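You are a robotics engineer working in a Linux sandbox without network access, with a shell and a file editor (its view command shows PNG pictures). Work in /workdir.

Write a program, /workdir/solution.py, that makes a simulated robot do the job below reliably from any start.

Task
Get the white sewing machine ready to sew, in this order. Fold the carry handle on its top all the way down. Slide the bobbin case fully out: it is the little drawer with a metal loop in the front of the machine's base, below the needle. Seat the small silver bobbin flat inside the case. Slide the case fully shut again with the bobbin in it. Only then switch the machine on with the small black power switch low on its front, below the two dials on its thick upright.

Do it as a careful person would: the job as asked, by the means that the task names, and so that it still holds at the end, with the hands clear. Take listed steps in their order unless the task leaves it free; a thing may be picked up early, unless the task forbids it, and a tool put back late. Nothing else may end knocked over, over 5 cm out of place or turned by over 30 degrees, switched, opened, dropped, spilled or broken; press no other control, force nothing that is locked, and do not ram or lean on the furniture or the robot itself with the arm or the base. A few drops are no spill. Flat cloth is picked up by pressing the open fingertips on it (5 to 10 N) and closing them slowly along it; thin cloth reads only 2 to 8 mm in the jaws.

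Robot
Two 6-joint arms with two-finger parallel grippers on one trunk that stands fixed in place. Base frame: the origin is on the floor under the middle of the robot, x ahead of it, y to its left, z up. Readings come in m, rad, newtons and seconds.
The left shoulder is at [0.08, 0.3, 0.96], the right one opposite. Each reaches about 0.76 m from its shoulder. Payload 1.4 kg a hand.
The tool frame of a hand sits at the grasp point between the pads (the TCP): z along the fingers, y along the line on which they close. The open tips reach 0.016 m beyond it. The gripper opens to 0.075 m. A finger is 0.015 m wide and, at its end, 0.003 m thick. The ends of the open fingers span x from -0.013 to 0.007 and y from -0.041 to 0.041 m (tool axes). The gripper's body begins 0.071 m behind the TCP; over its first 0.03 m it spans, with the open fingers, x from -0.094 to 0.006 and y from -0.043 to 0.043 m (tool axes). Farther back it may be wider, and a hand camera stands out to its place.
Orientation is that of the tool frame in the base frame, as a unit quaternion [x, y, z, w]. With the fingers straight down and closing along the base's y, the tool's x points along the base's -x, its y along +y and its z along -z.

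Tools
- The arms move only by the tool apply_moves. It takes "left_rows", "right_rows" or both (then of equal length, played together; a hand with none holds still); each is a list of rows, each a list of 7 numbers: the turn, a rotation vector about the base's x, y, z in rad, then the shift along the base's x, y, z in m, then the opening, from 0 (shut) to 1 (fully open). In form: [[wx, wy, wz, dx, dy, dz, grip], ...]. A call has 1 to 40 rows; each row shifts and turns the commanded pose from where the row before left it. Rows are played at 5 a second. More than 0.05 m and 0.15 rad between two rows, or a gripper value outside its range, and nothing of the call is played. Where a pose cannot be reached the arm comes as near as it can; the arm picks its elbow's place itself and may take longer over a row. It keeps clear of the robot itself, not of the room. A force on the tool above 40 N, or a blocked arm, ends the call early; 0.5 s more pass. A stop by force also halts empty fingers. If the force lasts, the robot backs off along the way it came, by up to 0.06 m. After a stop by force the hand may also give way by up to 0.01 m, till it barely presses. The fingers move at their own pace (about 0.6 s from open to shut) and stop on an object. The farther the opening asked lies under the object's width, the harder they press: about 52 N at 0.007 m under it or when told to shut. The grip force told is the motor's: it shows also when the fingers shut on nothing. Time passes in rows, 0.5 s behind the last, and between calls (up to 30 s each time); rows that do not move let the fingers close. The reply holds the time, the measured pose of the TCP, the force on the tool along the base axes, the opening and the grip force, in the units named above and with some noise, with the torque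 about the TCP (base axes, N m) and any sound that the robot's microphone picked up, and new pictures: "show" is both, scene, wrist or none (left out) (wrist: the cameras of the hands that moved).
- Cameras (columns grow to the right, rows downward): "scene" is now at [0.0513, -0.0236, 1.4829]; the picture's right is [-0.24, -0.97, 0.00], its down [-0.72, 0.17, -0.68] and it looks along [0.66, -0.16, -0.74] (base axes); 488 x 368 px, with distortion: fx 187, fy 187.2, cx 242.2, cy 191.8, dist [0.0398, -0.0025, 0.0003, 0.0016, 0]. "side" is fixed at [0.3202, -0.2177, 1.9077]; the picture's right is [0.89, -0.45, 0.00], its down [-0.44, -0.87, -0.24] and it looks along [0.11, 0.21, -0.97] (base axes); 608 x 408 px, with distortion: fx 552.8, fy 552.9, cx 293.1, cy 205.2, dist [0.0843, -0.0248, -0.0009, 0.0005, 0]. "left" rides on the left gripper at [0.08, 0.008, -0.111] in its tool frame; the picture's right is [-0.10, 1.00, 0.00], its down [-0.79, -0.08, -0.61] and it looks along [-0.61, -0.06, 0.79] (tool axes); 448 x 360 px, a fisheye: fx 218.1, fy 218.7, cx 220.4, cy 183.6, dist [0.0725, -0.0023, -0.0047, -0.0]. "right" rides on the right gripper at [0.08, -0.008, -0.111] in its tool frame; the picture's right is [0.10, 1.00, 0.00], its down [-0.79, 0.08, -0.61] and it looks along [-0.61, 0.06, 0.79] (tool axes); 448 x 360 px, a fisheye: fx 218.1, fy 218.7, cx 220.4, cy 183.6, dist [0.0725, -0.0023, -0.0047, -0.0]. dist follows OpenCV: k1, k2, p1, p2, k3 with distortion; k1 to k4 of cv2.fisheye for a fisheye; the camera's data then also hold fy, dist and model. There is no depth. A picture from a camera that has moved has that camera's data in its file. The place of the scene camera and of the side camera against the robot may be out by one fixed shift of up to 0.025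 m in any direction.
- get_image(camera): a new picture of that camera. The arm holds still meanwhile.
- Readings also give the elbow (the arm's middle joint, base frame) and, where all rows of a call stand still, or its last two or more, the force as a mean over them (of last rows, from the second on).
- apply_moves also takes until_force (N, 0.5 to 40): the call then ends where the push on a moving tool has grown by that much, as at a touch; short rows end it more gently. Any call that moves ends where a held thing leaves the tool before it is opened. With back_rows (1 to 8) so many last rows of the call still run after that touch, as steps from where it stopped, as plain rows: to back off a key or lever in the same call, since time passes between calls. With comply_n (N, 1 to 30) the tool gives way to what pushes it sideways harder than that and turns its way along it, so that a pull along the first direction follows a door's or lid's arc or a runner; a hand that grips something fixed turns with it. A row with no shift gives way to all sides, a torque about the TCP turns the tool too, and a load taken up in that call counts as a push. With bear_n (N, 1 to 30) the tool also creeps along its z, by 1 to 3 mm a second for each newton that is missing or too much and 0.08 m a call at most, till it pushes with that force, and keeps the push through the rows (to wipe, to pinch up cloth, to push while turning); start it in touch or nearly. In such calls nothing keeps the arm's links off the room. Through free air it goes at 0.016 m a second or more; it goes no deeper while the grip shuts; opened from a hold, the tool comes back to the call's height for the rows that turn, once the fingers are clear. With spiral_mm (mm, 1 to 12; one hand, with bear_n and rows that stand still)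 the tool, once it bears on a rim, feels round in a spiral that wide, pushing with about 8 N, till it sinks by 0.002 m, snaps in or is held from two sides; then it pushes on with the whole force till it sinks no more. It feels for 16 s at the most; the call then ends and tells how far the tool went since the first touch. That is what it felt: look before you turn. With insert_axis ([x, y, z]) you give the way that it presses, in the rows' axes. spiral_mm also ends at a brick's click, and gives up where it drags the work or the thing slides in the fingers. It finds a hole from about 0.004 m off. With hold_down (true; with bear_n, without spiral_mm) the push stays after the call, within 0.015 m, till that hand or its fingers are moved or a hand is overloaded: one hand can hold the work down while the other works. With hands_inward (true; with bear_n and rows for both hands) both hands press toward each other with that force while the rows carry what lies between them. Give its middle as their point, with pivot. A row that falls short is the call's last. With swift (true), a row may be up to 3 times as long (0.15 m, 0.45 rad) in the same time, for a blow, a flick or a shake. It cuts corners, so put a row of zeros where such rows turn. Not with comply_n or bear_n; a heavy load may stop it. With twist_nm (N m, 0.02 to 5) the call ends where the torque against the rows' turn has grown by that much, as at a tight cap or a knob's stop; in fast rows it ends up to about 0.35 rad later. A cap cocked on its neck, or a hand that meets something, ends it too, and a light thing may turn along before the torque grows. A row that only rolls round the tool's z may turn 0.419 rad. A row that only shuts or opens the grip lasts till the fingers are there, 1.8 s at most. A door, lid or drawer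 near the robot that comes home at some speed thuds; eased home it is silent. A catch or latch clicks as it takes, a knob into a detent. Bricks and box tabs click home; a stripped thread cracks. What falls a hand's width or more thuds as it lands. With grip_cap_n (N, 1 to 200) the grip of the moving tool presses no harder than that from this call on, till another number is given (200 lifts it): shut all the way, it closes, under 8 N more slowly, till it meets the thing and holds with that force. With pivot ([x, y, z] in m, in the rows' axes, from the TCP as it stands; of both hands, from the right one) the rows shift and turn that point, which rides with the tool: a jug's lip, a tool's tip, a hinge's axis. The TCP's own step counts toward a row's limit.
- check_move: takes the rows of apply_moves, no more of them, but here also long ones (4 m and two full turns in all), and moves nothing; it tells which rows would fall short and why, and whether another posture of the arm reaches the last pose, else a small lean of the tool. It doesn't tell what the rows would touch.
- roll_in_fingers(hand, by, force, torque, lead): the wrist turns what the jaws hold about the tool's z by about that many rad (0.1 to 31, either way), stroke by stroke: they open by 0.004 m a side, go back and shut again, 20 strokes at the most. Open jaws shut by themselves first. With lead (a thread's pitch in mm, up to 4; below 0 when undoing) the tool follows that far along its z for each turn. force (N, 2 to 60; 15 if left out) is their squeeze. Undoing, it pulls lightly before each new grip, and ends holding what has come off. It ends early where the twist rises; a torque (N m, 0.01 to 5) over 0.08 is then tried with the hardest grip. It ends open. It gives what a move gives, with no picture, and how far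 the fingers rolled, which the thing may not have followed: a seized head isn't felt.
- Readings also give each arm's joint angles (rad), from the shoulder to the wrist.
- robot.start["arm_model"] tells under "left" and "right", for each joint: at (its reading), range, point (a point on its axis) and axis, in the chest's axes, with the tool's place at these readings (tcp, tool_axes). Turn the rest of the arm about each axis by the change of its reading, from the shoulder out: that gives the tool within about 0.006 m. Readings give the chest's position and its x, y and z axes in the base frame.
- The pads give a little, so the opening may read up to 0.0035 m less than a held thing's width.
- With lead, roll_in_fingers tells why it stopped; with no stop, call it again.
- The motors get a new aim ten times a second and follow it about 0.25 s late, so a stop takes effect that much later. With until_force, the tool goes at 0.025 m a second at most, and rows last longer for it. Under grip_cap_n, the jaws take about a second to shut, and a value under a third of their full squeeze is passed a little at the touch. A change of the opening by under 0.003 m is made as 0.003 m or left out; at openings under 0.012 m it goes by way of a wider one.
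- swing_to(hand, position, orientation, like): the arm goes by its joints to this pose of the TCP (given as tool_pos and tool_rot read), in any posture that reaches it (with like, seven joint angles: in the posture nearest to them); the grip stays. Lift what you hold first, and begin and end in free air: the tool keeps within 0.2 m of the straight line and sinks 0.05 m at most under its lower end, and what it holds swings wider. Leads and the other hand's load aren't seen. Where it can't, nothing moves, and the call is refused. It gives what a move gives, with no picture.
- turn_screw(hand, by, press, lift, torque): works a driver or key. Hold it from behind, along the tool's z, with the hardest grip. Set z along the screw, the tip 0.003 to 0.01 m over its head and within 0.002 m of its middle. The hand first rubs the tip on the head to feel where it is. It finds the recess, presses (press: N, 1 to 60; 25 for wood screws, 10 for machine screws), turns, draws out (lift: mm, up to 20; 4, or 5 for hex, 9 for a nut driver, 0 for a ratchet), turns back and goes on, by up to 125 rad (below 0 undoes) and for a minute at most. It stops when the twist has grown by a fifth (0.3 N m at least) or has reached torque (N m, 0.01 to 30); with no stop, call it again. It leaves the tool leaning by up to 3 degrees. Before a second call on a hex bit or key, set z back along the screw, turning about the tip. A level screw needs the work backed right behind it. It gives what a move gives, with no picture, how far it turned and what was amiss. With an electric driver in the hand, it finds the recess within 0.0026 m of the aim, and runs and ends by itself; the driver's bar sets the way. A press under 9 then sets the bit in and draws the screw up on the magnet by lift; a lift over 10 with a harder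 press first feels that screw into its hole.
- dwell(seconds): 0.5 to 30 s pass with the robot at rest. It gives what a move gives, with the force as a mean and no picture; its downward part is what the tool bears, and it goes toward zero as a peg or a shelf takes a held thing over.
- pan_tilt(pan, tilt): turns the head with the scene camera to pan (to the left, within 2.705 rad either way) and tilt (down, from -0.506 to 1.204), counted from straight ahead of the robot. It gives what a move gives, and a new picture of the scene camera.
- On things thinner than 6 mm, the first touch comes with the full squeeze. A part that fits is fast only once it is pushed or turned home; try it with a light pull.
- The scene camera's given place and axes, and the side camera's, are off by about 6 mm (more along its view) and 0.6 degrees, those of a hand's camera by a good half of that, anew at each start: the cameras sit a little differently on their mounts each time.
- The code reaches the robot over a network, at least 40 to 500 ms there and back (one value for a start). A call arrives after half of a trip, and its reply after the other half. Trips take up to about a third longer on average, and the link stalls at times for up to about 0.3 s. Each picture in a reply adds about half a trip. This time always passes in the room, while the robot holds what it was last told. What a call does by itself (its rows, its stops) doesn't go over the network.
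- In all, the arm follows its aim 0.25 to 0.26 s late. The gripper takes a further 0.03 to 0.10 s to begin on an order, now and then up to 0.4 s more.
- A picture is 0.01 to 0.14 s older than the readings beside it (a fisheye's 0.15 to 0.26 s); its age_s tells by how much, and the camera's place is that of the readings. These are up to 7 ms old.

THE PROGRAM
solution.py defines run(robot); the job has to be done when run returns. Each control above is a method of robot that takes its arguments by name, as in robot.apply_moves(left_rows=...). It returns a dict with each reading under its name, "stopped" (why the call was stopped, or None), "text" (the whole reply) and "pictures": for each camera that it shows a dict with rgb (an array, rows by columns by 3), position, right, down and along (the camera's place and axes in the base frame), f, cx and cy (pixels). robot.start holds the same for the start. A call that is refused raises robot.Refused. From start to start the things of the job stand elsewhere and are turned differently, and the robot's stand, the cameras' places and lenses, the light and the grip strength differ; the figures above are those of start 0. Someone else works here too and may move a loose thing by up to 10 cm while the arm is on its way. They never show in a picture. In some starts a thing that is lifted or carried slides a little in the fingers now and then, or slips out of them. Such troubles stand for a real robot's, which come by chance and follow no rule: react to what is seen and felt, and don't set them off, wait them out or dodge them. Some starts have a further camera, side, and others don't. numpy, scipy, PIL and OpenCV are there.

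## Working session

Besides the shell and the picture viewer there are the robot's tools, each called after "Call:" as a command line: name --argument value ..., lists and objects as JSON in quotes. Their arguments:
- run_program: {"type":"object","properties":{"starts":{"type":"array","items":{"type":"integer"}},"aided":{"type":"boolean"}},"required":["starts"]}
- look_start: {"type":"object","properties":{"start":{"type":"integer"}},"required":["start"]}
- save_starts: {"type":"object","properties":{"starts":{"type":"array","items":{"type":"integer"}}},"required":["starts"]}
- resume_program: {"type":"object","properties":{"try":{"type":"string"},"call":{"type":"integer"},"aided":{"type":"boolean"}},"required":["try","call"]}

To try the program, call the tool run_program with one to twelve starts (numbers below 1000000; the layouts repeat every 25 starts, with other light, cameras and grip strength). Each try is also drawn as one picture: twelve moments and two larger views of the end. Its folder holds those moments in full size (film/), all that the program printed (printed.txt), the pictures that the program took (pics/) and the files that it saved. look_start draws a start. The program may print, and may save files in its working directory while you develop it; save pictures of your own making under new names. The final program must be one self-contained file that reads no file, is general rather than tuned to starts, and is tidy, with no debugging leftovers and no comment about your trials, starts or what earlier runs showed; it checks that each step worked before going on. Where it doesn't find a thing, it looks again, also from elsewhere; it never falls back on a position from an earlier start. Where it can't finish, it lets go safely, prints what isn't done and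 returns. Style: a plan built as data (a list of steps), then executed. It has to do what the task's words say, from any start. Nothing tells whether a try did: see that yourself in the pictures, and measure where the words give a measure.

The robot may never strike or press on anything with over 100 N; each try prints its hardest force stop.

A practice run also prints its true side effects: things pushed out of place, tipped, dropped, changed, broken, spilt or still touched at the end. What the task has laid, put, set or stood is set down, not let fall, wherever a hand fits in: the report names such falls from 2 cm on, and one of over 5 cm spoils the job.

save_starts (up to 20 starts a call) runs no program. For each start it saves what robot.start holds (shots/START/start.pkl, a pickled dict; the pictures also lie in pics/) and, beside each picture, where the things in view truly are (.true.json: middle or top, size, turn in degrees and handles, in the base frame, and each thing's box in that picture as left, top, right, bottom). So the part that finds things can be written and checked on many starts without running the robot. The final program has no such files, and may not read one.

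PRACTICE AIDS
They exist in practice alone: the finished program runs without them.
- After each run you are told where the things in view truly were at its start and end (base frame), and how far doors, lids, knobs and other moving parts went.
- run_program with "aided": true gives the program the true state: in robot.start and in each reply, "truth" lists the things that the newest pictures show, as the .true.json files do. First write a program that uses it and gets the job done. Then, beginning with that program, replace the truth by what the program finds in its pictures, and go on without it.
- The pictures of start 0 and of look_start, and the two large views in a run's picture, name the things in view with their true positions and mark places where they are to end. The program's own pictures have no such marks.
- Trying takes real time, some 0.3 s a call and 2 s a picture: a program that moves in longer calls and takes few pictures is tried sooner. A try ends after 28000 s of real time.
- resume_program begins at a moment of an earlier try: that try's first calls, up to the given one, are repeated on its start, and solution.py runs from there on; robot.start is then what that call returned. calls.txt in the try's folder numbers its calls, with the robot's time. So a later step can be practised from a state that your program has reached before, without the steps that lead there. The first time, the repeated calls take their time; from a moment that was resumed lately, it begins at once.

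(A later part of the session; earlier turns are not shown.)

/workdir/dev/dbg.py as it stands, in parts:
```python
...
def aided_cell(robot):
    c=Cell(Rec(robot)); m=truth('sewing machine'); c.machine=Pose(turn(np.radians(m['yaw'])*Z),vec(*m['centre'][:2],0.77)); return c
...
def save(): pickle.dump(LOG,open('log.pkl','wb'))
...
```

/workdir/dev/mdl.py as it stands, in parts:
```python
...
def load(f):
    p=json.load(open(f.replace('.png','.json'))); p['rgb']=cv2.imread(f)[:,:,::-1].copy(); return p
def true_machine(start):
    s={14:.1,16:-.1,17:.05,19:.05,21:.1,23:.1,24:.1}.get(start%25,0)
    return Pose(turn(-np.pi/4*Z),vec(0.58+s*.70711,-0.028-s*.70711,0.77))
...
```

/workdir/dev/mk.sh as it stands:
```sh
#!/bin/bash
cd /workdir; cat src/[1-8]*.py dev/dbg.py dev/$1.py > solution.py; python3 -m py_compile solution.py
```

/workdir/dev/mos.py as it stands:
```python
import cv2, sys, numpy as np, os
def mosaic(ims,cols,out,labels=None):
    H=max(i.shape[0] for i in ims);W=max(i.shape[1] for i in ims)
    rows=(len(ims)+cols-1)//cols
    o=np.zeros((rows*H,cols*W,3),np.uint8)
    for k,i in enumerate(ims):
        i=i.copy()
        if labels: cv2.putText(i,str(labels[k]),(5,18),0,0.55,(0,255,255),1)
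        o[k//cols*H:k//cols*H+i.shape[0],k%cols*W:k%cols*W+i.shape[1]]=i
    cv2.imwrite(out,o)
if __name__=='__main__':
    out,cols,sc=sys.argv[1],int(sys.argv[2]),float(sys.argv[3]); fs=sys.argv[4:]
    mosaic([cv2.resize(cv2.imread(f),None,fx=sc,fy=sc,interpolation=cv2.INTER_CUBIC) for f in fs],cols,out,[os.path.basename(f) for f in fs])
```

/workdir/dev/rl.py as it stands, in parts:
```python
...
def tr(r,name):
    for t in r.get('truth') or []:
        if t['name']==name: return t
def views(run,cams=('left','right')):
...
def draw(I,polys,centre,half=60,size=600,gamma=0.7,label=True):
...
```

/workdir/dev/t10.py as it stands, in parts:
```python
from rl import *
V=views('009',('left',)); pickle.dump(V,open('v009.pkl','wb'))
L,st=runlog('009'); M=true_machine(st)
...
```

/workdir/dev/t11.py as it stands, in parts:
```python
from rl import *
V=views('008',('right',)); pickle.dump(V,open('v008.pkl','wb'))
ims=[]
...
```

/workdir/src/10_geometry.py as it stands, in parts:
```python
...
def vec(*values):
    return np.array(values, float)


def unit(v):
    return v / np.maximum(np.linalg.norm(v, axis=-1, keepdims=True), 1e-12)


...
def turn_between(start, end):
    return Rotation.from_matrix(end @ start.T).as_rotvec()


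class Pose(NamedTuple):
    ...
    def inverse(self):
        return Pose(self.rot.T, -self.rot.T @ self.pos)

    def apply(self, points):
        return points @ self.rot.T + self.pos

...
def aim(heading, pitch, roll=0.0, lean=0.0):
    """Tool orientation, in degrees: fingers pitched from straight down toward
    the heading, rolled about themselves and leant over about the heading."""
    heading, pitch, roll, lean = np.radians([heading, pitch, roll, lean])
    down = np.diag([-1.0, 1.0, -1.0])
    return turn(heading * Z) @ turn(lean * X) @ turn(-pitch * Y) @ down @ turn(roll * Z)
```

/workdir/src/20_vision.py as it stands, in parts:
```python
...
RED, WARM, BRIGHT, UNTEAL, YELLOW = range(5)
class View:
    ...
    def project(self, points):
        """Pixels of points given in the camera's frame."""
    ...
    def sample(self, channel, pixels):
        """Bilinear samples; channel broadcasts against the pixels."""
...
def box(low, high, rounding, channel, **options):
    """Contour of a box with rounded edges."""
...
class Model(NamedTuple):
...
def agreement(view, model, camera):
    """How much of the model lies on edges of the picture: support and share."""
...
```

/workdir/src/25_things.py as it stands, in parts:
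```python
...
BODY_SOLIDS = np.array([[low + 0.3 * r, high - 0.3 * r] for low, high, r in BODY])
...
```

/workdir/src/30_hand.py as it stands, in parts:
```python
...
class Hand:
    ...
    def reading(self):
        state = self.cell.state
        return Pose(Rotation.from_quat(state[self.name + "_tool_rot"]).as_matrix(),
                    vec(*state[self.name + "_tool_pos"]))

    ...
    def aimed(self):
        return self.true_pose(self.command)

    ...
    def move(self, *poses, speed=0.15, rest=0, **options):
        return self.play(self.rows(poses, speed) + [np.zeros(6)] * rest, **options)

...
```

View /workdir/dev/a.png

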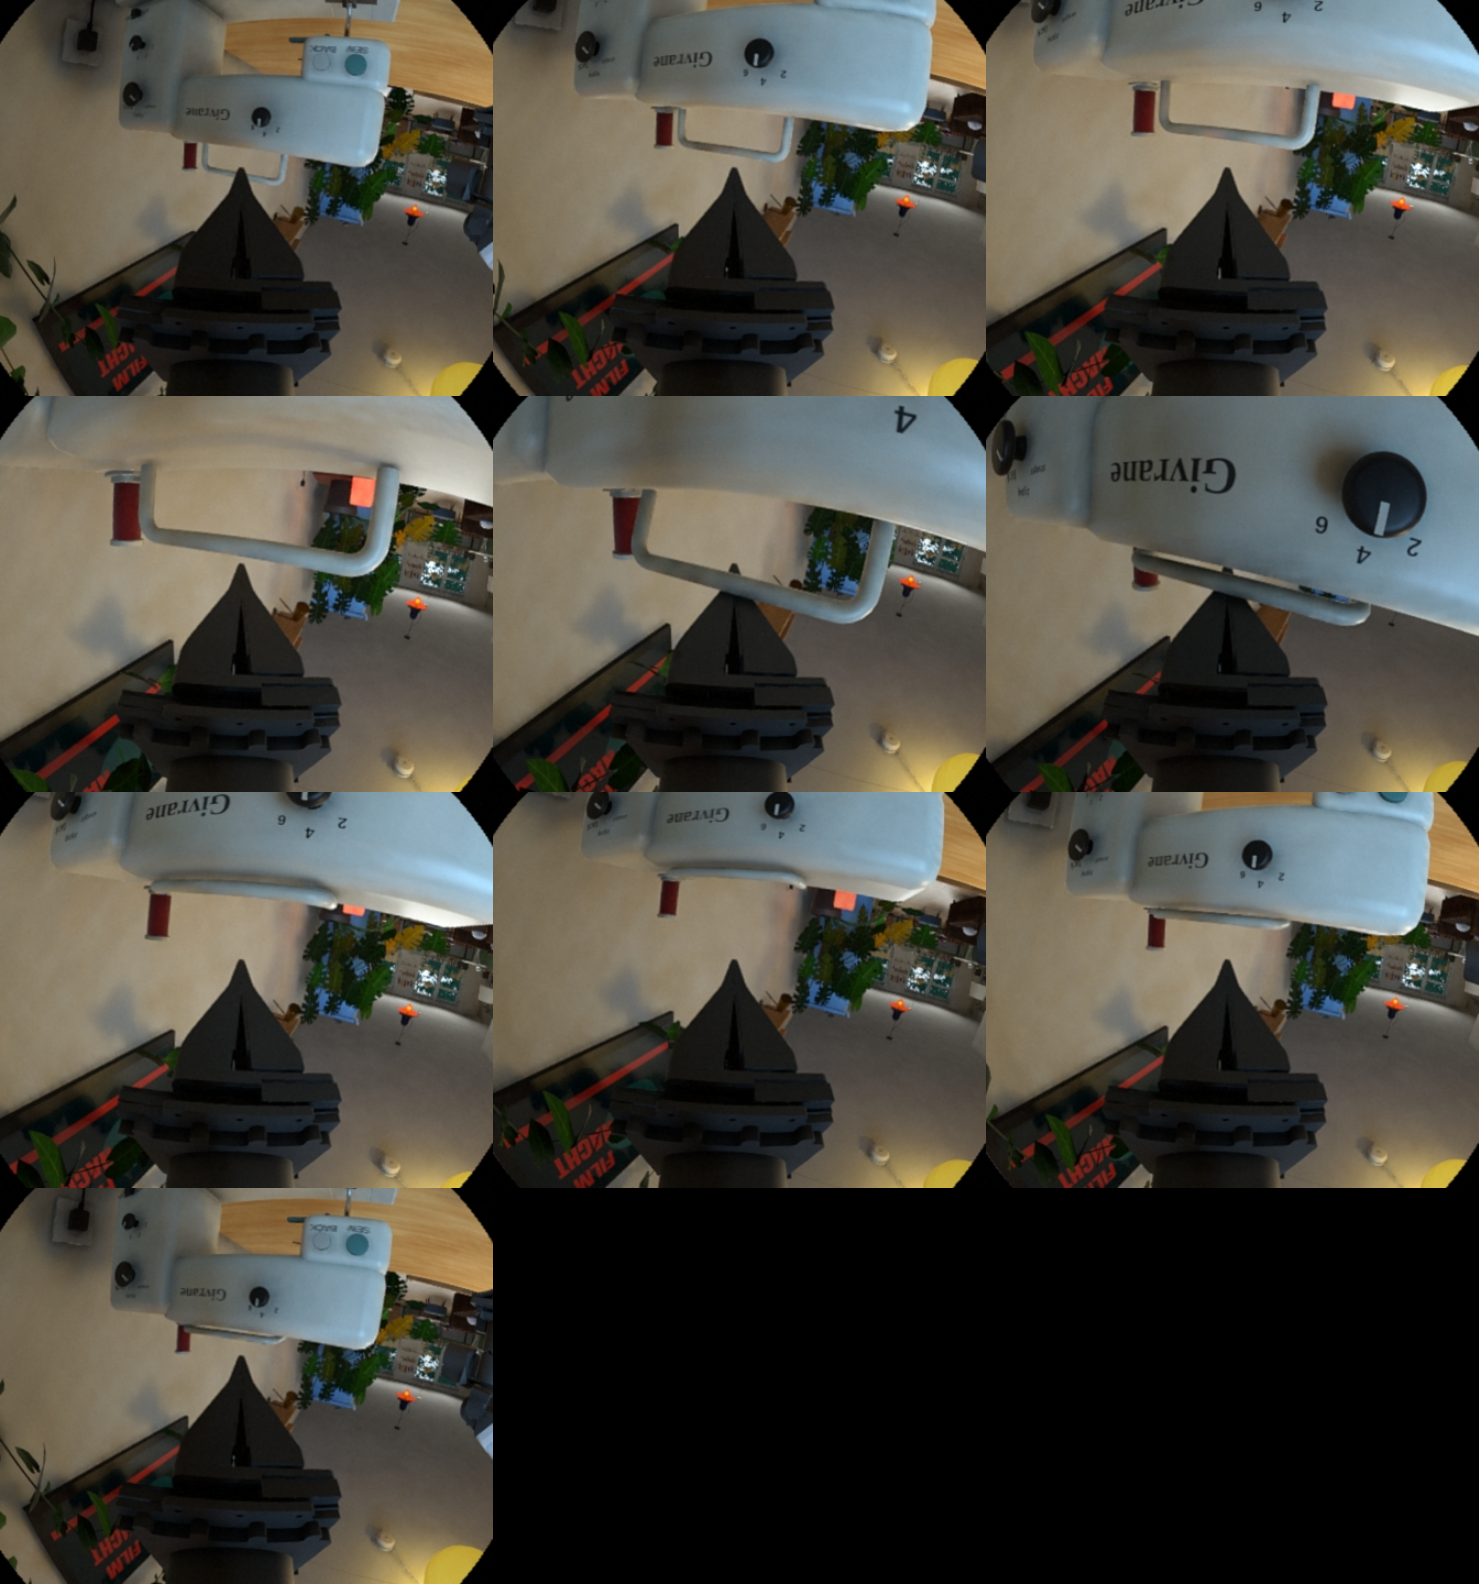

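```bash
cd /workdir/dev; cat > t12.py <<'E'
from rl import *
def handle_edges(a):
    bar=vec(0,0.0095,0.294)+0.041*vec(0,-np.sin(a),np.cos(a)); half=vec(0.05,0.005,0.005)
    e=box(bar-half,bar+half,0.0049,WARM,step=0.005); return e[np.abs(e['along'][:,0])>0.5]
def scan(I,edges,vals): return np.array([agreement(I['view'],Model(edges(x),BODY_SOLIDS),I['camera'])[0] for x in vals])
V=pickle.load(open('v008.pkl','rb'))
A=np.arange(0,91,5)
for I in V:
    if I['k'] in(3,7,9,36,38,40): print(I['k'],scan(I,handle_edges,np.radians(A)).round().astype(int))
V=views('009'); pickle.dump(V,open('v009.pkl','wb'))
O=np.arange(-0.004,0.0581,0.001)
for I in V:
    if I['share']<0.5: continue
    s=scan(I,case_edges,O); k=s.argmax(); s2=s[np.abs(O-O[k])>0.0061].max()
    print(I['cam'],I['k'],I['case'],(I['T'].pos*1000).round(),'best',O[k].round(4),s[k].round(1),'2nd',s2.round(1),'width',(s>0.8*s[k]).sum())
E
python3 t12.py
```

```text
3 [0 0 0 0 0 0 0 0 0 0 0 0 0 0 0 0 0 0 0]
7 [4 4 4 4 3 3 2 1 0 0 0 0 0 0 0 0 0 1 3]
9 [2 1 1 1 1 1 1 0 0 1 3 0 0 0 0 0 0 1 0]
36 [0 0 0 0 0 0 0 0 0 0 0 0 0 0 0 0 0 9 2]
38 [0 0 0 0 0 0 0 0 0 0 0 0 0 0 0 0 5 4 2]
40 [0 0 0 0 0 0 0 0 0 0 0 0 0 0 1 1 7 2 2]
left 1 0.0 [-463.  105.  115.] best 0.012 1.6 2nd 0.0 width 2
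left 2 0.0 [-463.  105.  115.] best 0.012 1.6 2nd 0.0 width 2
left 8 0.0 [-331.  -49.  151.] best -0.004 0.0 2nd 0.0 width 0
left 10 0.0 [-289. -162.  121.] best 0.001 5.8 2nd 0.4 width 3
left 13 0.0 [-166. -145.  103.] best 0.0 14.8 2nd 4.2 width 1
left 17 0.0 [-133. -123.   82.] best 0.0 20.4 2nd 5.4 width 1
left 19 0.0 [-134. -121.   78.] best 0.0 20.5 2nd 6.5 width 1
left 24 0.0 [-136. -113.   50.] best 0.0 15.2 2nd 5.4 width 1
left 44 0.052 [-136. -171.   51.] best 0.052 29.0 2nd 5.3 width 1
left 48 0.052 [-140. -172.   77.] best 0.052 31.4 2nd 4.1 width 1
left 50 0.052 [-276. -172.  101.] best 0.008 1.7 2nd 1.6 width 8
left 54 0.052 [-444.  -68.  142.] best -0.004 0.0 2nd 0.0 width 0
left 57 0.052 [-450.  -70.   84.] best -0.004 0.0 2nd 0.0 width 0
left 60 0.052 [-449.  -70.   48.] best -0.004 0.0 2nd 0.0 width 0
left 67 0.052 [-450.  -73.   29.] best -0.004 0.0 2nd 0.0 width 0
left 71 0.052 [-454.  -75.   84.] best 0.052 4.3 2nd 0.0 width 3
left 74 0.052 [-172. -139.  150.] best 0.052 35.4 2nd 2.9 width 1
left 84 0.052 [-140. -113.  122.] best 0.052 24.2 2nd 4.5 width 1
left 89 0.052 [-139. -117.   86.] best 0.052 29.0 2nd 4.3 width 1
left 95 0.052 [-138. -115.   60.] best 0.052 29.2 2nd 4.1 width 1
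left 99 0.052 [-138. -115.  133.] best 0.052 22.5 2nd 3.8 width 1
left 103 0.052 [-165. -191.  126.] best 0.052 26.3 2nd 3.6 width 1
left 107 0.052 [-135. -170.  114.] best 0.052 30.5 2nd 5.2 width 1
left 114 0.052 [-137. -172.   75.] best 0.052 32.5 2nd 6.2 width 1
left 119 0.052 [-134. -165.   53.] best 0.052 22.2 2nd 5.8 width 1
left 135 -0.0 [-137. -110.   54.] best 0.0 15.1 2nd 3.3 width 1
left 139 -0.0 [-143. -111.  133.] best 0.001 19.6 2nd 8.1 width 2
left 141 -0.0 [-289. -157.  146.] best 0.001 7.0 2nd 0.2 width 3
right 1 0.0 [ -36. -322.  114.] best 0.0 11.8 2nd 8.3 width 6
right 5 0.0 [ -60. -270.  118.] best 0.002 10.5 2nd 7.4 width 8
right 6 0.0 [ -60. -270.  118.] best 0.002 10.2 2nd 7.1 width 9
right 26 0.0002 [ -60. -271.  118.] best 0.056 7.1 2nd 4.6 width 5
right 90 0.052 [ -60. -272.  118.] best 0.056 13.1 2nd 8.0 width 6
right 96 0.052 [ -60. -271.  118.] best 0.055 14.5 2nd 6.5 width 7
right 100 0.052 [ -60. -271.  118.] best 0.055 15.1 2nd 6.8 width 5
right 121 0.05 [ -60. -271.  118.] best 0.058 6.5 2nd 5.8 width 10
right 144 -0.0 [ 122. -175.  101.] best -0.004 0.0 2nd 0.0 width 0
right 146 -0.0 [ 134. -107.  102.] best -0.004 0.0 2nd 0.0 width 0
right 150 -0.0 [134. -85.  96.] best -0.004 0.0 2nd 0.0 width 0
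right 162 -0.0 [159. -90.  88.] best -0.004 0.0 2nd 0.0 width 0
right 165 0.0 [ 149. -108.   73.] best -0.004 0.0 2nd 0.0 width 0
right 167 0.0 [ 148. -149.   63.] best -0.004 0.0 2nd 0.0 width 0
```

```bash
cd /workdir/dev; cat > t13.py <<'E'
from rl import *
V=pickle.load(open('v008.pkl','rb')); ims=[]
for I in V:
    if I['k'] in(7,9,38,40):
        a=0 if I['k']<20 else np.radians(85)
        bar=vec(0,0.0095,0.294)+0.041*vec(0,-np.sin(a),np.cos(a)); s=unit(np.cross(X,bar-I['camera'].pos))
        P=[([bar+k*0.005*s+x*X for x in np.linspace(-.05,.05,9)],(0,255,0)) for k in(-1,1)]
        ims.append(draw(I,P,bar,half=70,size=700))
        v=I['view']; px=v.project(I['camera'].inverse().apply(np.array([bar+0.02*X+t*s for t in np.arange(-.012,.0121,.002)])))
        print(I['k']); print(np.array([v.sample(c,px) for c in range(5)]).round(2))
mosaic(ims,2,'a.png')
E
python3 t13.py
```

```text
7
[[ 1.13  1.13  1.14  1.09  0.93  0.78  0.8   0.89  0.99  1.11  1.22  1.26  1.27]
 [-0.19 -0.19 -0.19 -0.2  -0.19 -0.23 -0.33 -0.4  -0.38 -0.32 -0.26 -0.24 -0.24]
 [ 1.01  1.01  1.02  0.99  0.85  0.75  0.82  0.92  1.    1.06  1.12  1.14  1.15]
 [ 0.18  0.19  0.18  0.15  0.09 -0.01 -0.1  -0.12 -0.06  0.05  0.15  0.18  0.18]
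 [ 0.34  0.34  0.35  0.34  0.28  0.22  0.2   0.21  0.24  0.3   0.35  0.37  0.38]]
9
[[ 1.11  1.13  1.14  1.06  0.81  0.64  0.64  0.66  0.77  1.03  1.13  1.11  1.1 ]
 [-0.17 -0.17 -0.18 -0.17 -0.12 -0.1  -0.11 -0.09 -0.08 -0.15 -0.18 -0.19 -0.19]
 [ 0.99  1.    1.01  0.94  0.72  0.57  0.58  0.58  0.66  0.91  1.01  1.    0.99]
 [ 0.2   0.2   0.2   0.18  0.14  0.12  0.12  0.16  0.21  0.22  0.19  0.17  0.16]
 [ 0.34  0.35  0.35  0.33  0.25  0.19  0.18  0.19  0.23  0.31  0.34  0.35  0.34]]
38
[[ 0.91  0.93  1.03  0.99  0.62  0.67  0.8   0.89  1.03  1.2   1.2   1.19  1.15]
 [-0.16 -0.14 -0.14 -0.13 -0.09 -0.13 -0.14 -0.12 -0.12 -0.14 -0.14 -0.14 -0.13]
 [ 0.82  0.83  0.91  0.87  0.55  0.62  0.73  0.79  0.9   1.05  1.05  1.04  1.  ]
 [ 0.13  0.15  0.19  0.19  0.08  0.05  0.08  0.13  0.19  0.24  0.25  0.24  0.25]
 [ 0.28  0.29  0.33  0.31  0.21  0.22  0.26  0.3   0.34  0.39  0.39  0.38  0.37]]
40
[[ 0.88  0.9   1.08  1.2   0.8   0.56  0.62  0.74  0.93  1.14  1.21  1.2   1.18]
 [-0.16 -0.13 -0.17 -0.22 -0.13 -0.11 -0.16 -0.17 -0.19 -0.22 -0.23 -0.22 -0.21]
 [ 0.79  0.8   0.97  1.09  0.72  0.52  0.59  0.69  0.86  1.04  1.09  1.08  1.06]
 [ 0.13  0.16  0.18  0.18  0.11  0.03  0.01  0.04  0.1   0.16  0.18  0.18  0.18]
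 [ 0.26  0.28  0.34  0.36  0.25  0.18  0.19  0.23  0.29  0.34  0.35  0.36  0.35]]
```

View /workdir/dev/a.png

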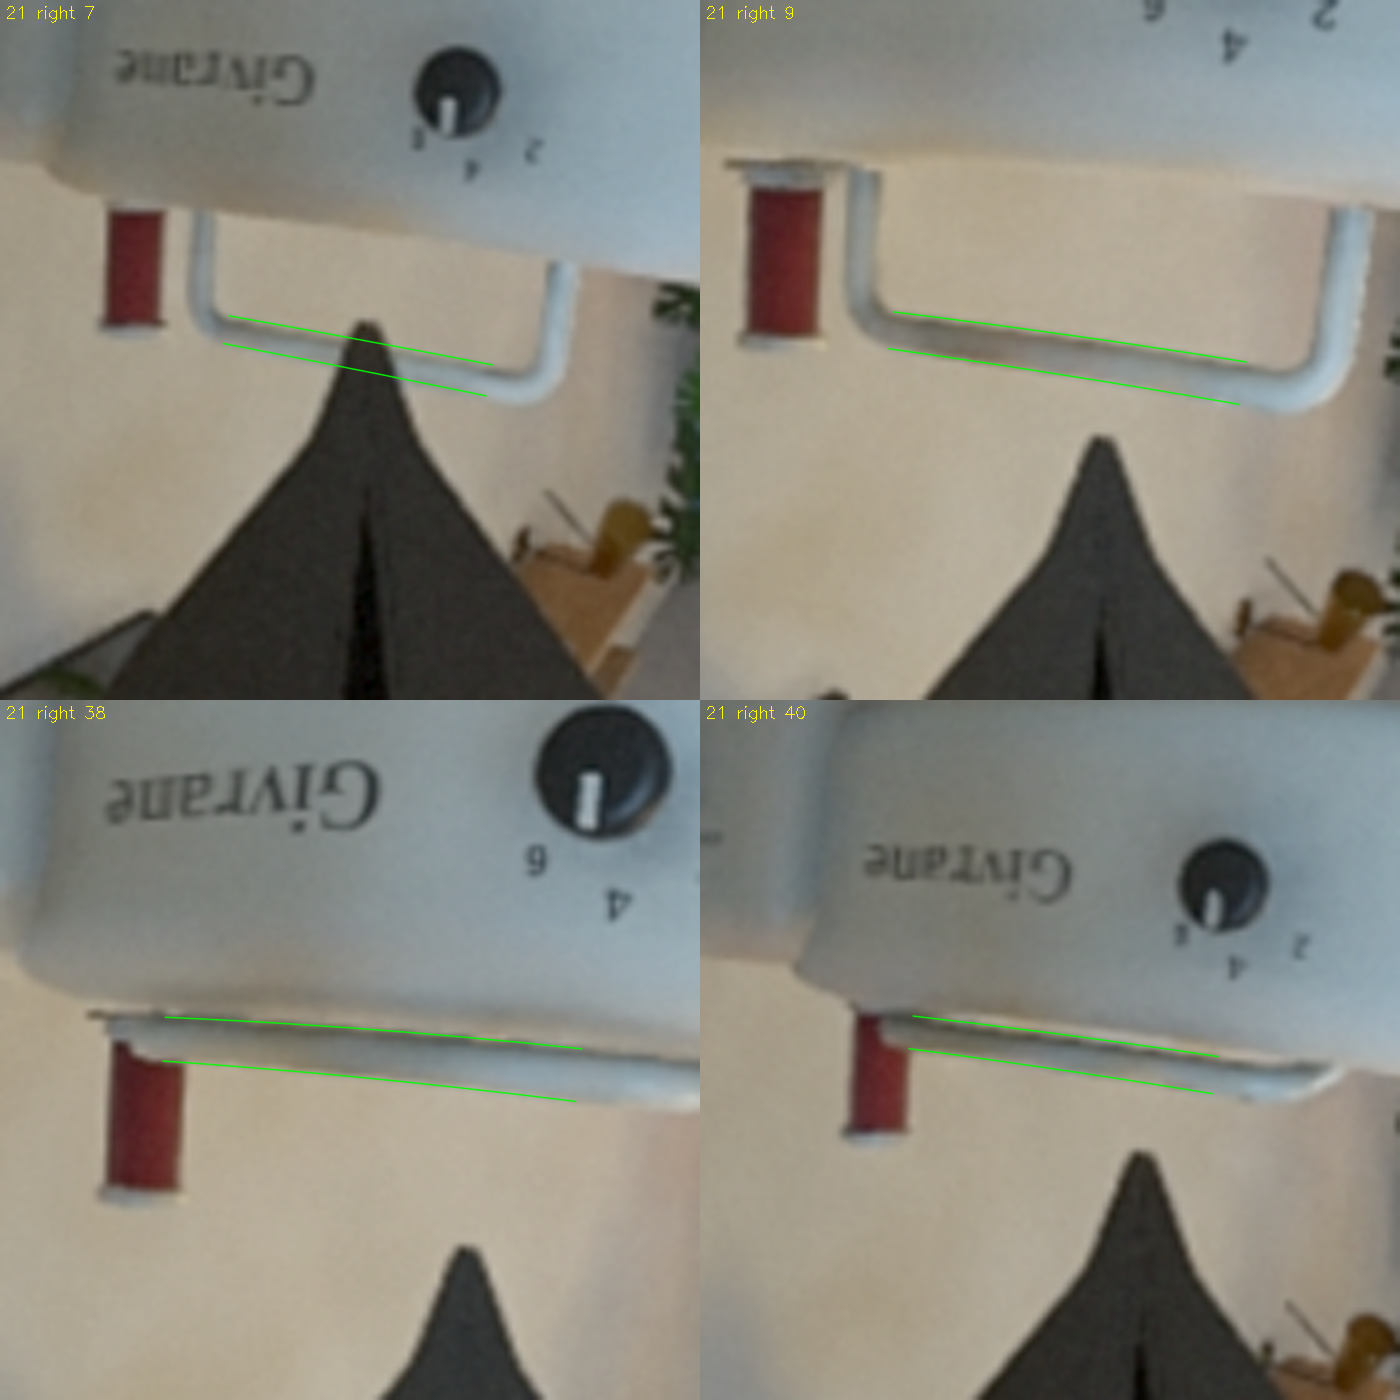

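```bash
cd /workdir/dev; cat > t14.py <<'E'
from rl import *
ims=[]
for f,ks in(('v009.pkl',(5,144,146,150,162,165,167)),('v008.pkl',(4,43,46,52,77))):
  for I in pickle.load(open(f,'rb')):
    if I['k'] in ks and I['cam']=='right':
        p=tr(I['reply'],'sewing machine power'); print(I['k'],p and p['now'],I['camera'].pos)
        ims.append(draw(I,[],(0.16,-0.07,0.095),half=32,size=384,gamma=0.5))
mosaic(ims,4,'a.png')
E
python3 t14.py
```

```text
5 0.0 [-0.0203 -0.3981  0.1466]
144 0.0 [ 0.1729 -0.2966  0.1259]
146 0.0 [ 0.1907 -0.2278  0.1291]
150 0.0 [ 0.1909 -0.205   0.125 ]
162 0.01 [ 0.2086 -0.2042  0.1184]
165 0.01 [ 0.2046 -0.2259  0.1029]
167 0.01 [ 0.2026 -0.267   0.0931]
4 0.0 [-0.0433 -0.4323  0.1757]
43 0.0 [ 0.1919 -0.3017  0.144 ]
46 0.0 [ 0.2041 -0.2588  0.1232]
52 0.0 [ 0.2042 -0.2124  0.1221]
77 0.0002 [ 0.2037 -0.3066  0.1134]
```

View /workdir/dev/a.png

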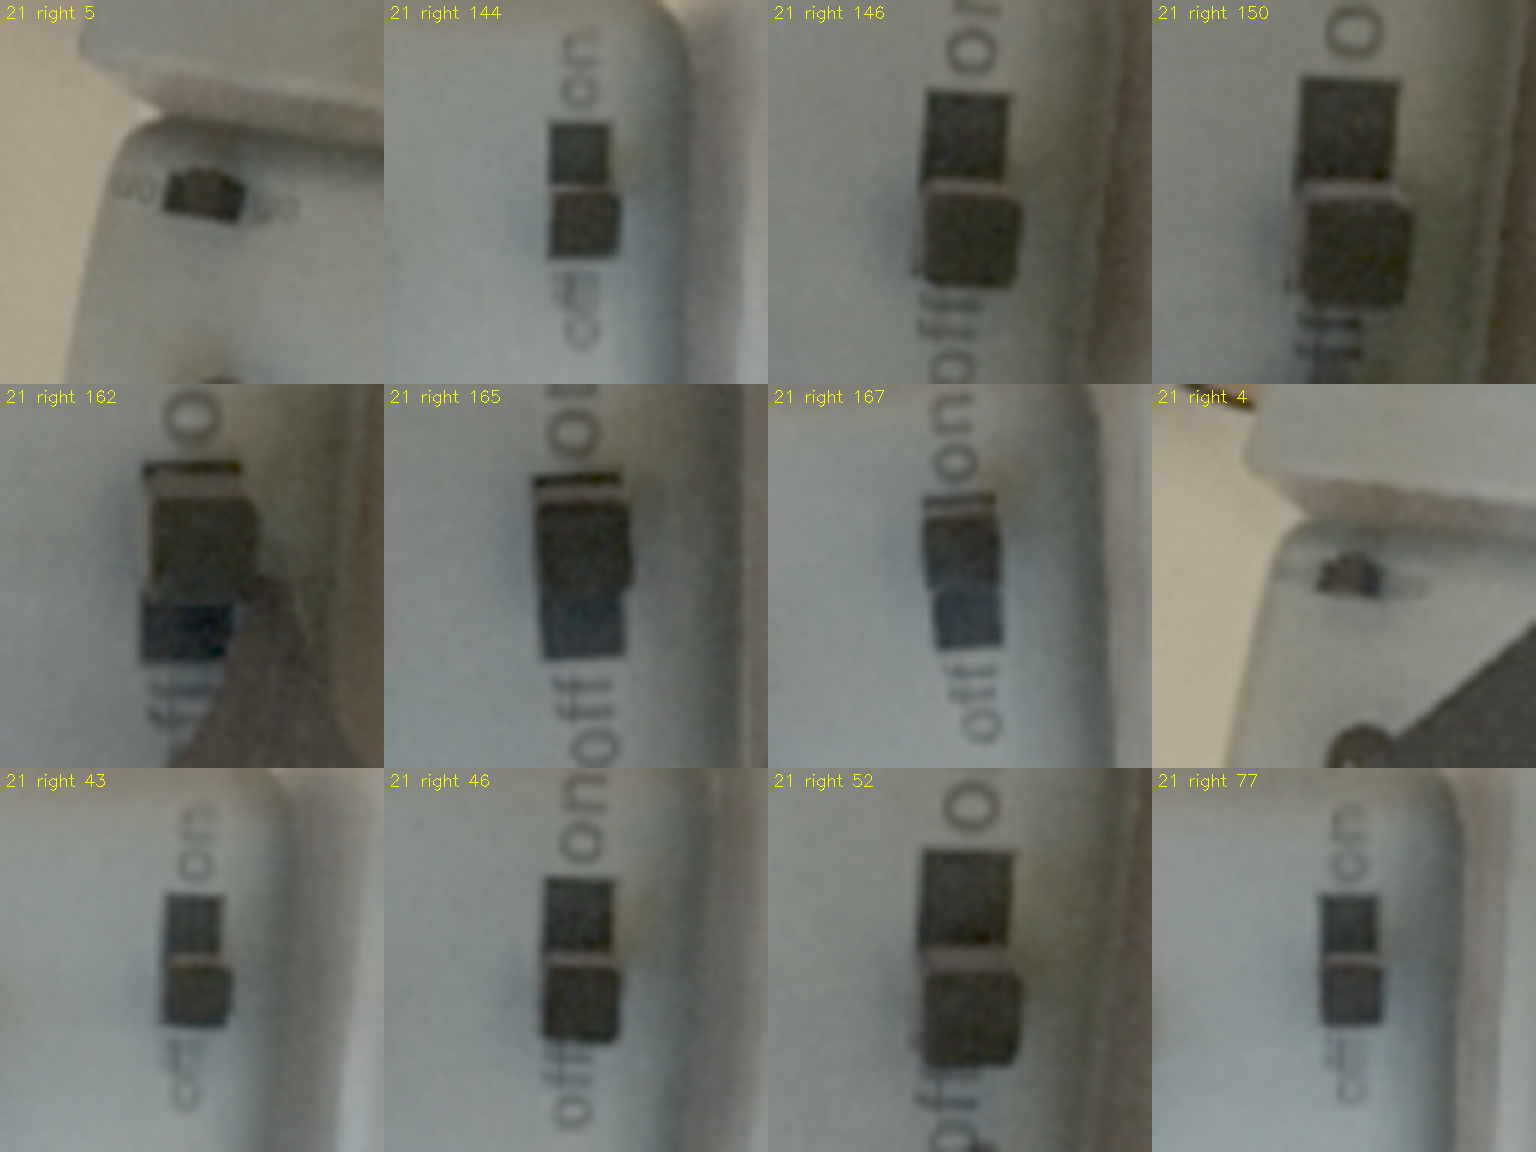

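```bash
cd /workdir/dev; cat > t15.py <<'E'
from mdl import *
ims=[]
for s in range(40):
    T=[t for t in json.load(open(f'/workdir/shots/{s}/pics/000_left.true.json'))['things'] if t['name']=='bobbin']
    if not T: continue
    p=load(f'/workdir/shots/{s}/pics/000_left.png'); b=[v for k,v in T[0].items() if 'box' in k][0]; c=np.array([b[0]+b[2],b[1]+b[3]])//2
    im=cv2.copyMakeBorder(p['rgb'][:,:,::-1],30,30,30,30,0)[int(c[1])+10:int(c[1])+50,int(c[0])+10:int(c[0])+50]
    im=cv2.resize(im,(180,180),interpolation=cv2.INTER_CUBIC); cv2.putText(im,f'{s} {c}',(3,14),0,.45,(0,255,255),1); ims.append(im)
mosaic(ims,8,'a.png')
E
python3 t15.py
```

```text
Traceback (most recent call last):
  File "/workdir/dev/t15.py", line 8, in <module>
    im=cv2.resize(im,(180,180),interpolation=cv2.INTER_CUBIC); cv2.putText(im,f'{s} {c}',(3,14),0,.45,(0,255,255),1); ims.append(im)
cv2.error: OpenCV(4.12.0) /io/opencv/modules/imgproc/src/resize.cpp:4208: error: (-215:Assertion failed) !ssize.empty() in function 'resize'
```

View /workdir/dev/a.png

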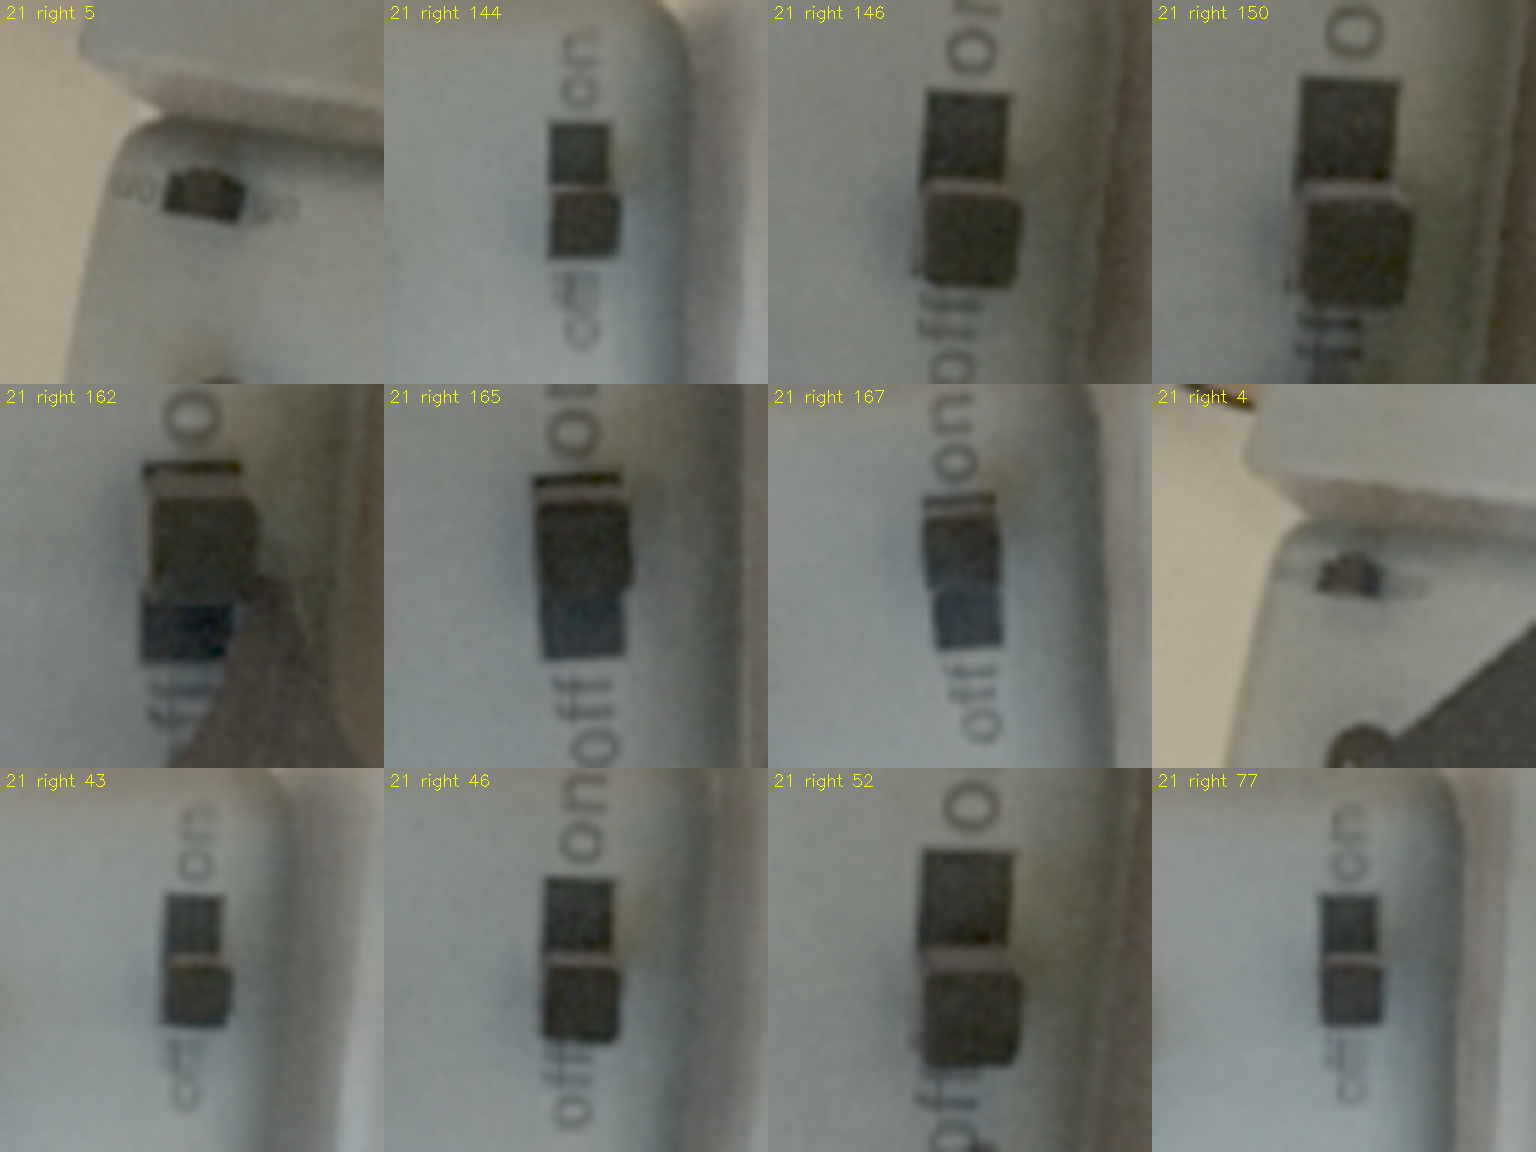

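```bash
cd /workdir; cat > dev/x6.py <<'E'
def run(robot):
    c=aided_cell(robot); L,R=c.left,c.right
    try:
        for h in (L,R):
            s=c.state; n=h.name; before=h.reading()
            h.move(h.aimed(),rest=2); print(n,'still',(h.reading().pos-before.pos)*1000)
            s=c.state; before=h.reading()
            c.state=c.robot.swing_to(hand=n,position=s[n+'_tool_pos'],orientation=s[n+'_tool_rot'],like=s[n+'_joint angles'])
            print(n,'swing',(h.reading().pos-before.pos)*1000,c.state['time_s']-s['time_s'],c.state['text'][:300]); h.command=before
        first=True
        for head,pitch in ((0,0),(-45,25),(-90,25)):
          for y in (0.0,0.1,0.2,0.3):
            out=[]
            for z in (0.79,0.83,0.87,0.92,0.97):
                lo,hi=0.08,0.40
                for it in range(5):
                    x=(lo+hi)/2; rot=aim(head,pitch)
                    a=vec(0.42,y,0.95); b=vec(0.42,y,z)
                    r=c.robot.check_move(left_rows=[[*turn_between(L.command.rot,rot),*(a-L.command.pos),0.5],[0,0,0,*(b-a),0.5],[0,0,0,x-0.42,0,0,0.5]])
                    bad=[k for k in r if 'short' in k]
                    if bad:
                        lo=x; why=r[bad[0]]
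                        if first: print(r['text']); first=False
                    else: hi=x
                out.append(round(hi,3))
            print(head,pitch,y,out,why)
    finally: save()
E
dev/mk.sh x6
```

```text
(no output)
```

Call:
run_program --starts '[16]' --aided true

```text
start 16: the program ran to its end; ended at 105 s after 304 calls; force stops 0; side effects: sewing machine carry handle was not taken as far as it goes; picture: runs/010_start16/film.png
truly, at the start (base frame, m): sewing machine carry handle middle [0.513, 0.053, 1.095], turned to 0.0 degrees (shut 0.0, open 85.0); bobbin case middle [0.366, 0.09, 0.806], slid to 0.0 (shut 0.0, open 0.052); bobbin middle [0.275, 0.22, 0.776], turned -75.0 degrees; sewing machine bobbin case top [0.375, 0.099, 0.803], turned -45.0 degrees; sewing machine power middle [0.568, -0.118, 0.865], slid to 0.0 (shut 0.0, open 0.01); presser foot lever middle [0.434, 0.124, 0.898], slid to 0.0 (shut 0.0, open 0.012); sewing machine start key middle [0.366, 0.112, 0.955], slid to -0.0 (shut 0.0, open 0.003); sewing machine reverse key middle [0.391, 0.087, 0.955], slid to -0.0 (shut 0.0, open 0.003); sewing machine length dial middle [0.55, -0.108, 0.92], turned to 100.0 degrees (shut 0.0, open 150.0); sewing machine tension dial middle [0.423, 0.041, 1.02], turned to 50.0 degrees (shut 0.0, open 100.0); sewing machine middle [0.509, 0.042, 0.916], turned -45.0 degrees; sewing machine stitch dial middle [0.55, -0.108, 0.995], turned to 0.0 degrees (shut 0.0, open 110.0); sewing machine plug middle [0.678, -0.226, 0.88], turned -135.0 degrees; sewing machine handwheel middle [0.662, -0.111, 0.995], turned to 0.0 degrees (shut 0.0, open 360.0); sewing machine cord middle [0.689, -0.162, 0.789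]; thread spool middle [0.612, -0.011, 1.09], turned 135.0 degrees
truly, at the end (base frame, m): sewing machine carry handle middle [0.513, 0.053, 1.095], turned to 0.0 degrees (shut 0.0, open 85.0); bobbin case middle [0.366, 0.09, 0.806], slid to 0.0 (shut 0.0, open 0.052); bobbin middle [0.275, 0.22, 0.776], turned -75.0 degrees; sewing machine bobbin case top [0.375, 0.099, 0.803], turned -45.0 degrees; sewing machine power middle [0.568, -0.118, 0.865], slid to 0.0 (shut 0.0, open 0.01); presser foot lever middle [0.434, 0.124, 0.898], slid to 0.0 (shut 0.0, open 0.012); sewing machine start key middle [0.366, 0.112, 0.955], slid to -0.0 (shut 0.0, open 0.003); sewing machine reverse key middle [0.391, 0.087, 0.955], slid to -0.0 (shut 0.0, open 0.003); sewing machine length dial middle [0.55, -0.108, 0.92], turned to 100.0 degrees (shut 0.0, open 150.0); sewing machine tension dial middle [0.423, 0.041, 1.02], turned to 50.0 degrees (shut 0.0, open 100.0); sewing machine middle [0.509, 0.042, 0.916], turned -45.0 degrees; sewing machine stitch dial middle [0.55, -0.108, 0.995], turned to 0.0 degrees (shut 0.0, open 110.0); sewing machine plug middle [0.678, -0.226, 0.88], turned -135.0 degrees; sewing machine handwheel middle [0.662, -0.111, 0.995], turned to 0.0 degrees (shut 0.0, open 360.0); sewing machine cord middle [0.689, -0.162, 0.789]; thread spool middle [0.612, -0.011, 1.09], turned 135.0 degrees
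truly, parts that move: sewing machine carry handle turns from 0 (shut) to 85 (open) degrees: 0 at the start, 0 to 0 on the way, 0 at the end; bobbin case slides from 0 (shut) to 52 (open) mm: 0 at the start, 0 to 0 on the way, 0 at the end; sewing machine power slides from 0 (shut) to 10 (open) mm: 0 at the start, 0 to 0 on the way, 0 at the end; presser foot lever slides from 0 (shut) to 12 (open) mm: 0 at the start, 0 to 0 on the way, 0 at the end; sewing machine start key slides from 0 (shut) to 3 (open) mm: -0 at the start, -0 to -0 on the way, -0 at the end; sewing machine reverse key slides from 0 (shut) to 3 (open) mm: -0 at the start, -0 to -0 on the way, -0 at the end; sewing machine length dial turns from 0 (shut) to 150 (open) degrees: 100 at the start, 100 to 100 on the way, 100 at the end; sewing machine tension dial turns from 0 (shut) to 100 (open) degrees: 50 at the start, 50 to 50 on the way, 50 at the end
09, 0.4] row 2 (row 2: joint 4 at its end (1 is at the shoulder); short by 0.009 m and 0.0 rad; another posture of the arm reaches the last pose)
0 0 0.2 [0.17, 0.17, 0.17, 0.12, 0.1] row 3 (row 3: the arm would meet the robot's body; short by 0.013 m and 0.0 rad; no clear posture reaches the last pose from here)
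0 0 0.3 [0.21, 0.23, 0.23, 0.2, 0.14] row 3 (row 3: the arm would meet the robot's body; short by 0.008 m and 0.0 rad; no clear posture reaches the last pose from here; it does with the tool turned by [-0.262, 0.0, 0.0] rad about the base axes)
-45 25 0.0 [0.27, 0.22, 0.19, 0.09, 0.09] row 3 (row 3: the arm would meet the robot's body; short by 0.014 m and 0.0 rad; no clear posture reaches the last pose from here; it does with the tool turned by [-0.175, 0.175, -0.105] rad about the base axes)
-45 25 0.1 [0.27, 0.22, 0.19, 0.09, 0.09] row 3 (row 3: the arm would meet the robot's body; short by 0.014 m and 0.0 rad; no clear posture reaches the last pose from here; it does with the tool turned by [-0.175, 0.175, -0.105] rad about the base axes)
-45 25 0.2 [0.27, 0.22, 0.23, 0.22, 0.16] row 3 (row 3: the arm would meet the robot's body; short by 0.014 m and 0.0 rad; no clear posture reaches the last pose from here; it does with the tool turned by [0.017, 0.244, -0.07] rad about the base axes)
-45 25 0.3 [0.27, 0.22, 0.19, 0.19, 0.15] row 3 (row 3: the arm would meet the robot's body; short by 0.012 m and 0.0 rad; no clear posture reaches the last pose from here)
-90 25 0.0 [0.23, 0.22, 0.21, 0.09, 0.09] row 3 (row 3: the arm would meet the robot's body; short by 0.007 m and 0.0 rad; no clear posture reaches the last pose from here; it does with the tool turned by [0.0, 0.244, -0.105] rad about the base axes)
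-90 25 0.1 [0.23, 0.22, 0.21, 0.09, 0.09] row 3 (row 3: the arm would meet the robot's body; short by 0.007 m and 0.0 rad; no clear posture reaches the last pose from here; it does with the tool turned by [0.0, 0.244, -0.105] rad about the base axes)
-90 25 0.2 [0.23, 0.22, 0.21, 0.11, 0.09] row 3 (row 3: the arm would meet the robot's body; short by 0.007 m and 0.0 rad; no clear posture reaches the last pose from here; it does with the tool turned by [0.0, 0.244, -0.105] rad about the base axes)
-90 25 0.3 [0.23, 0.22, 0.21, 0.19, 0.19] row 3 (row 3: joint 4 at its end (1 is at the shoulder); short by 0.013 m and 0.0 rad; no clear posture reaches the last pose from here; it does with the tool turned by [0.262, 0.0, 0.0] rad about the base axes)
```

```bash
cd /workdir; head -12 runs/010_start16/printed.txt | cut -c1-420; python3 - <<'E'
import sys; sys.path.insert(0,'dev')
from mdl import *
out=[]
for s in range(25):
    T=[t for t in json.load(open(f'/workdir/shots/{s}/pics/000_scene.true.json'))['things'] if t['name']=='bobbin'][0]
    out.append((T['centre'][:2],s,true_machine(s).inverse().apply(vec(*T['centre']))[:2].round(3).tolist()))
for o in sorted(out): print(o)
E
```

```text
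left still [ 0.  -0.2  0. ]
left swing [0. 0. 0.] 1.0999999999999999 time_s: 2.4
left_tool_pos: [0.396, 0.2971, 0.8877]
left_tool_rot: [0.005, 1.0, -0.003, -0.002]
left_contact_force: [-1.4, 0.8, -0.1]
left_moment: [0.01, 0.0, 0.02]
left_width: 0.075
left_finger_force: 0.1
left_joint angles: [0.005, 0.464, 0.0, 1.621, 1.059, 1.564, -0.005]
left_elbow: [0.198, 0.299, 
right still [0. 0. 0.]
right swing [0. 0. 0.] 1.0 time_s: 4.8
([0.218, 0.233], 2, [-0.441, -0.071])
([0.243, 0.248], 12, [-0.433, -0.043])
([0.267, 0.209], 20, [-0.389, -0.054])
([0.275, 0.22], 16, [-0.291, -0.04])
([0.278, 0.158], 23, [-0.445, -0.082])
([0.282, 0.194], 0, [-0.368, -0.054])
([0.284, 0.154], 17, [-0.388, -0.081])
([0.284, 0.187], 5, [-0.361, -0.057])
([0.286, 0.205], 4, [-0.373, -0.043])
([0.288, 0.166], 21, [-0.444, -0.069])
([0.288, 0.192], 13, [-0.362, -0.051])
([0.288, 0.204], 18, [-0.371, -0.042])
([0.291, 0.177], 3, [-0.349, -0.059])
([0.296, 0.17], 22, [-0.341, -0.061])
([0.296, 0.187], 9, [-0.353, -0.049])
([0.306, 0.158], 15, [-0.325, -0.062])
([0.311, 0.139], 11, [-0.308, -0.072])
([0.315, 0.162], 6, [-0.322, -0.053])
([0.32, 0.149], 10, [-0.309, -0.059])
([0.327, 0.154], 7, [-0.308, -0.05])
([0.33, 0.107], 14, [-0.372, -0.081])
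([0.334, 0.117], 8, [-0.276, -0.071])
([0.342, 0.13], 1, [-0.28, -0.057])
([0.346, 0.144], 19, [-0.337, -0.044])
([0.362, 0.086], 24, [-0.335, -0.074])
```

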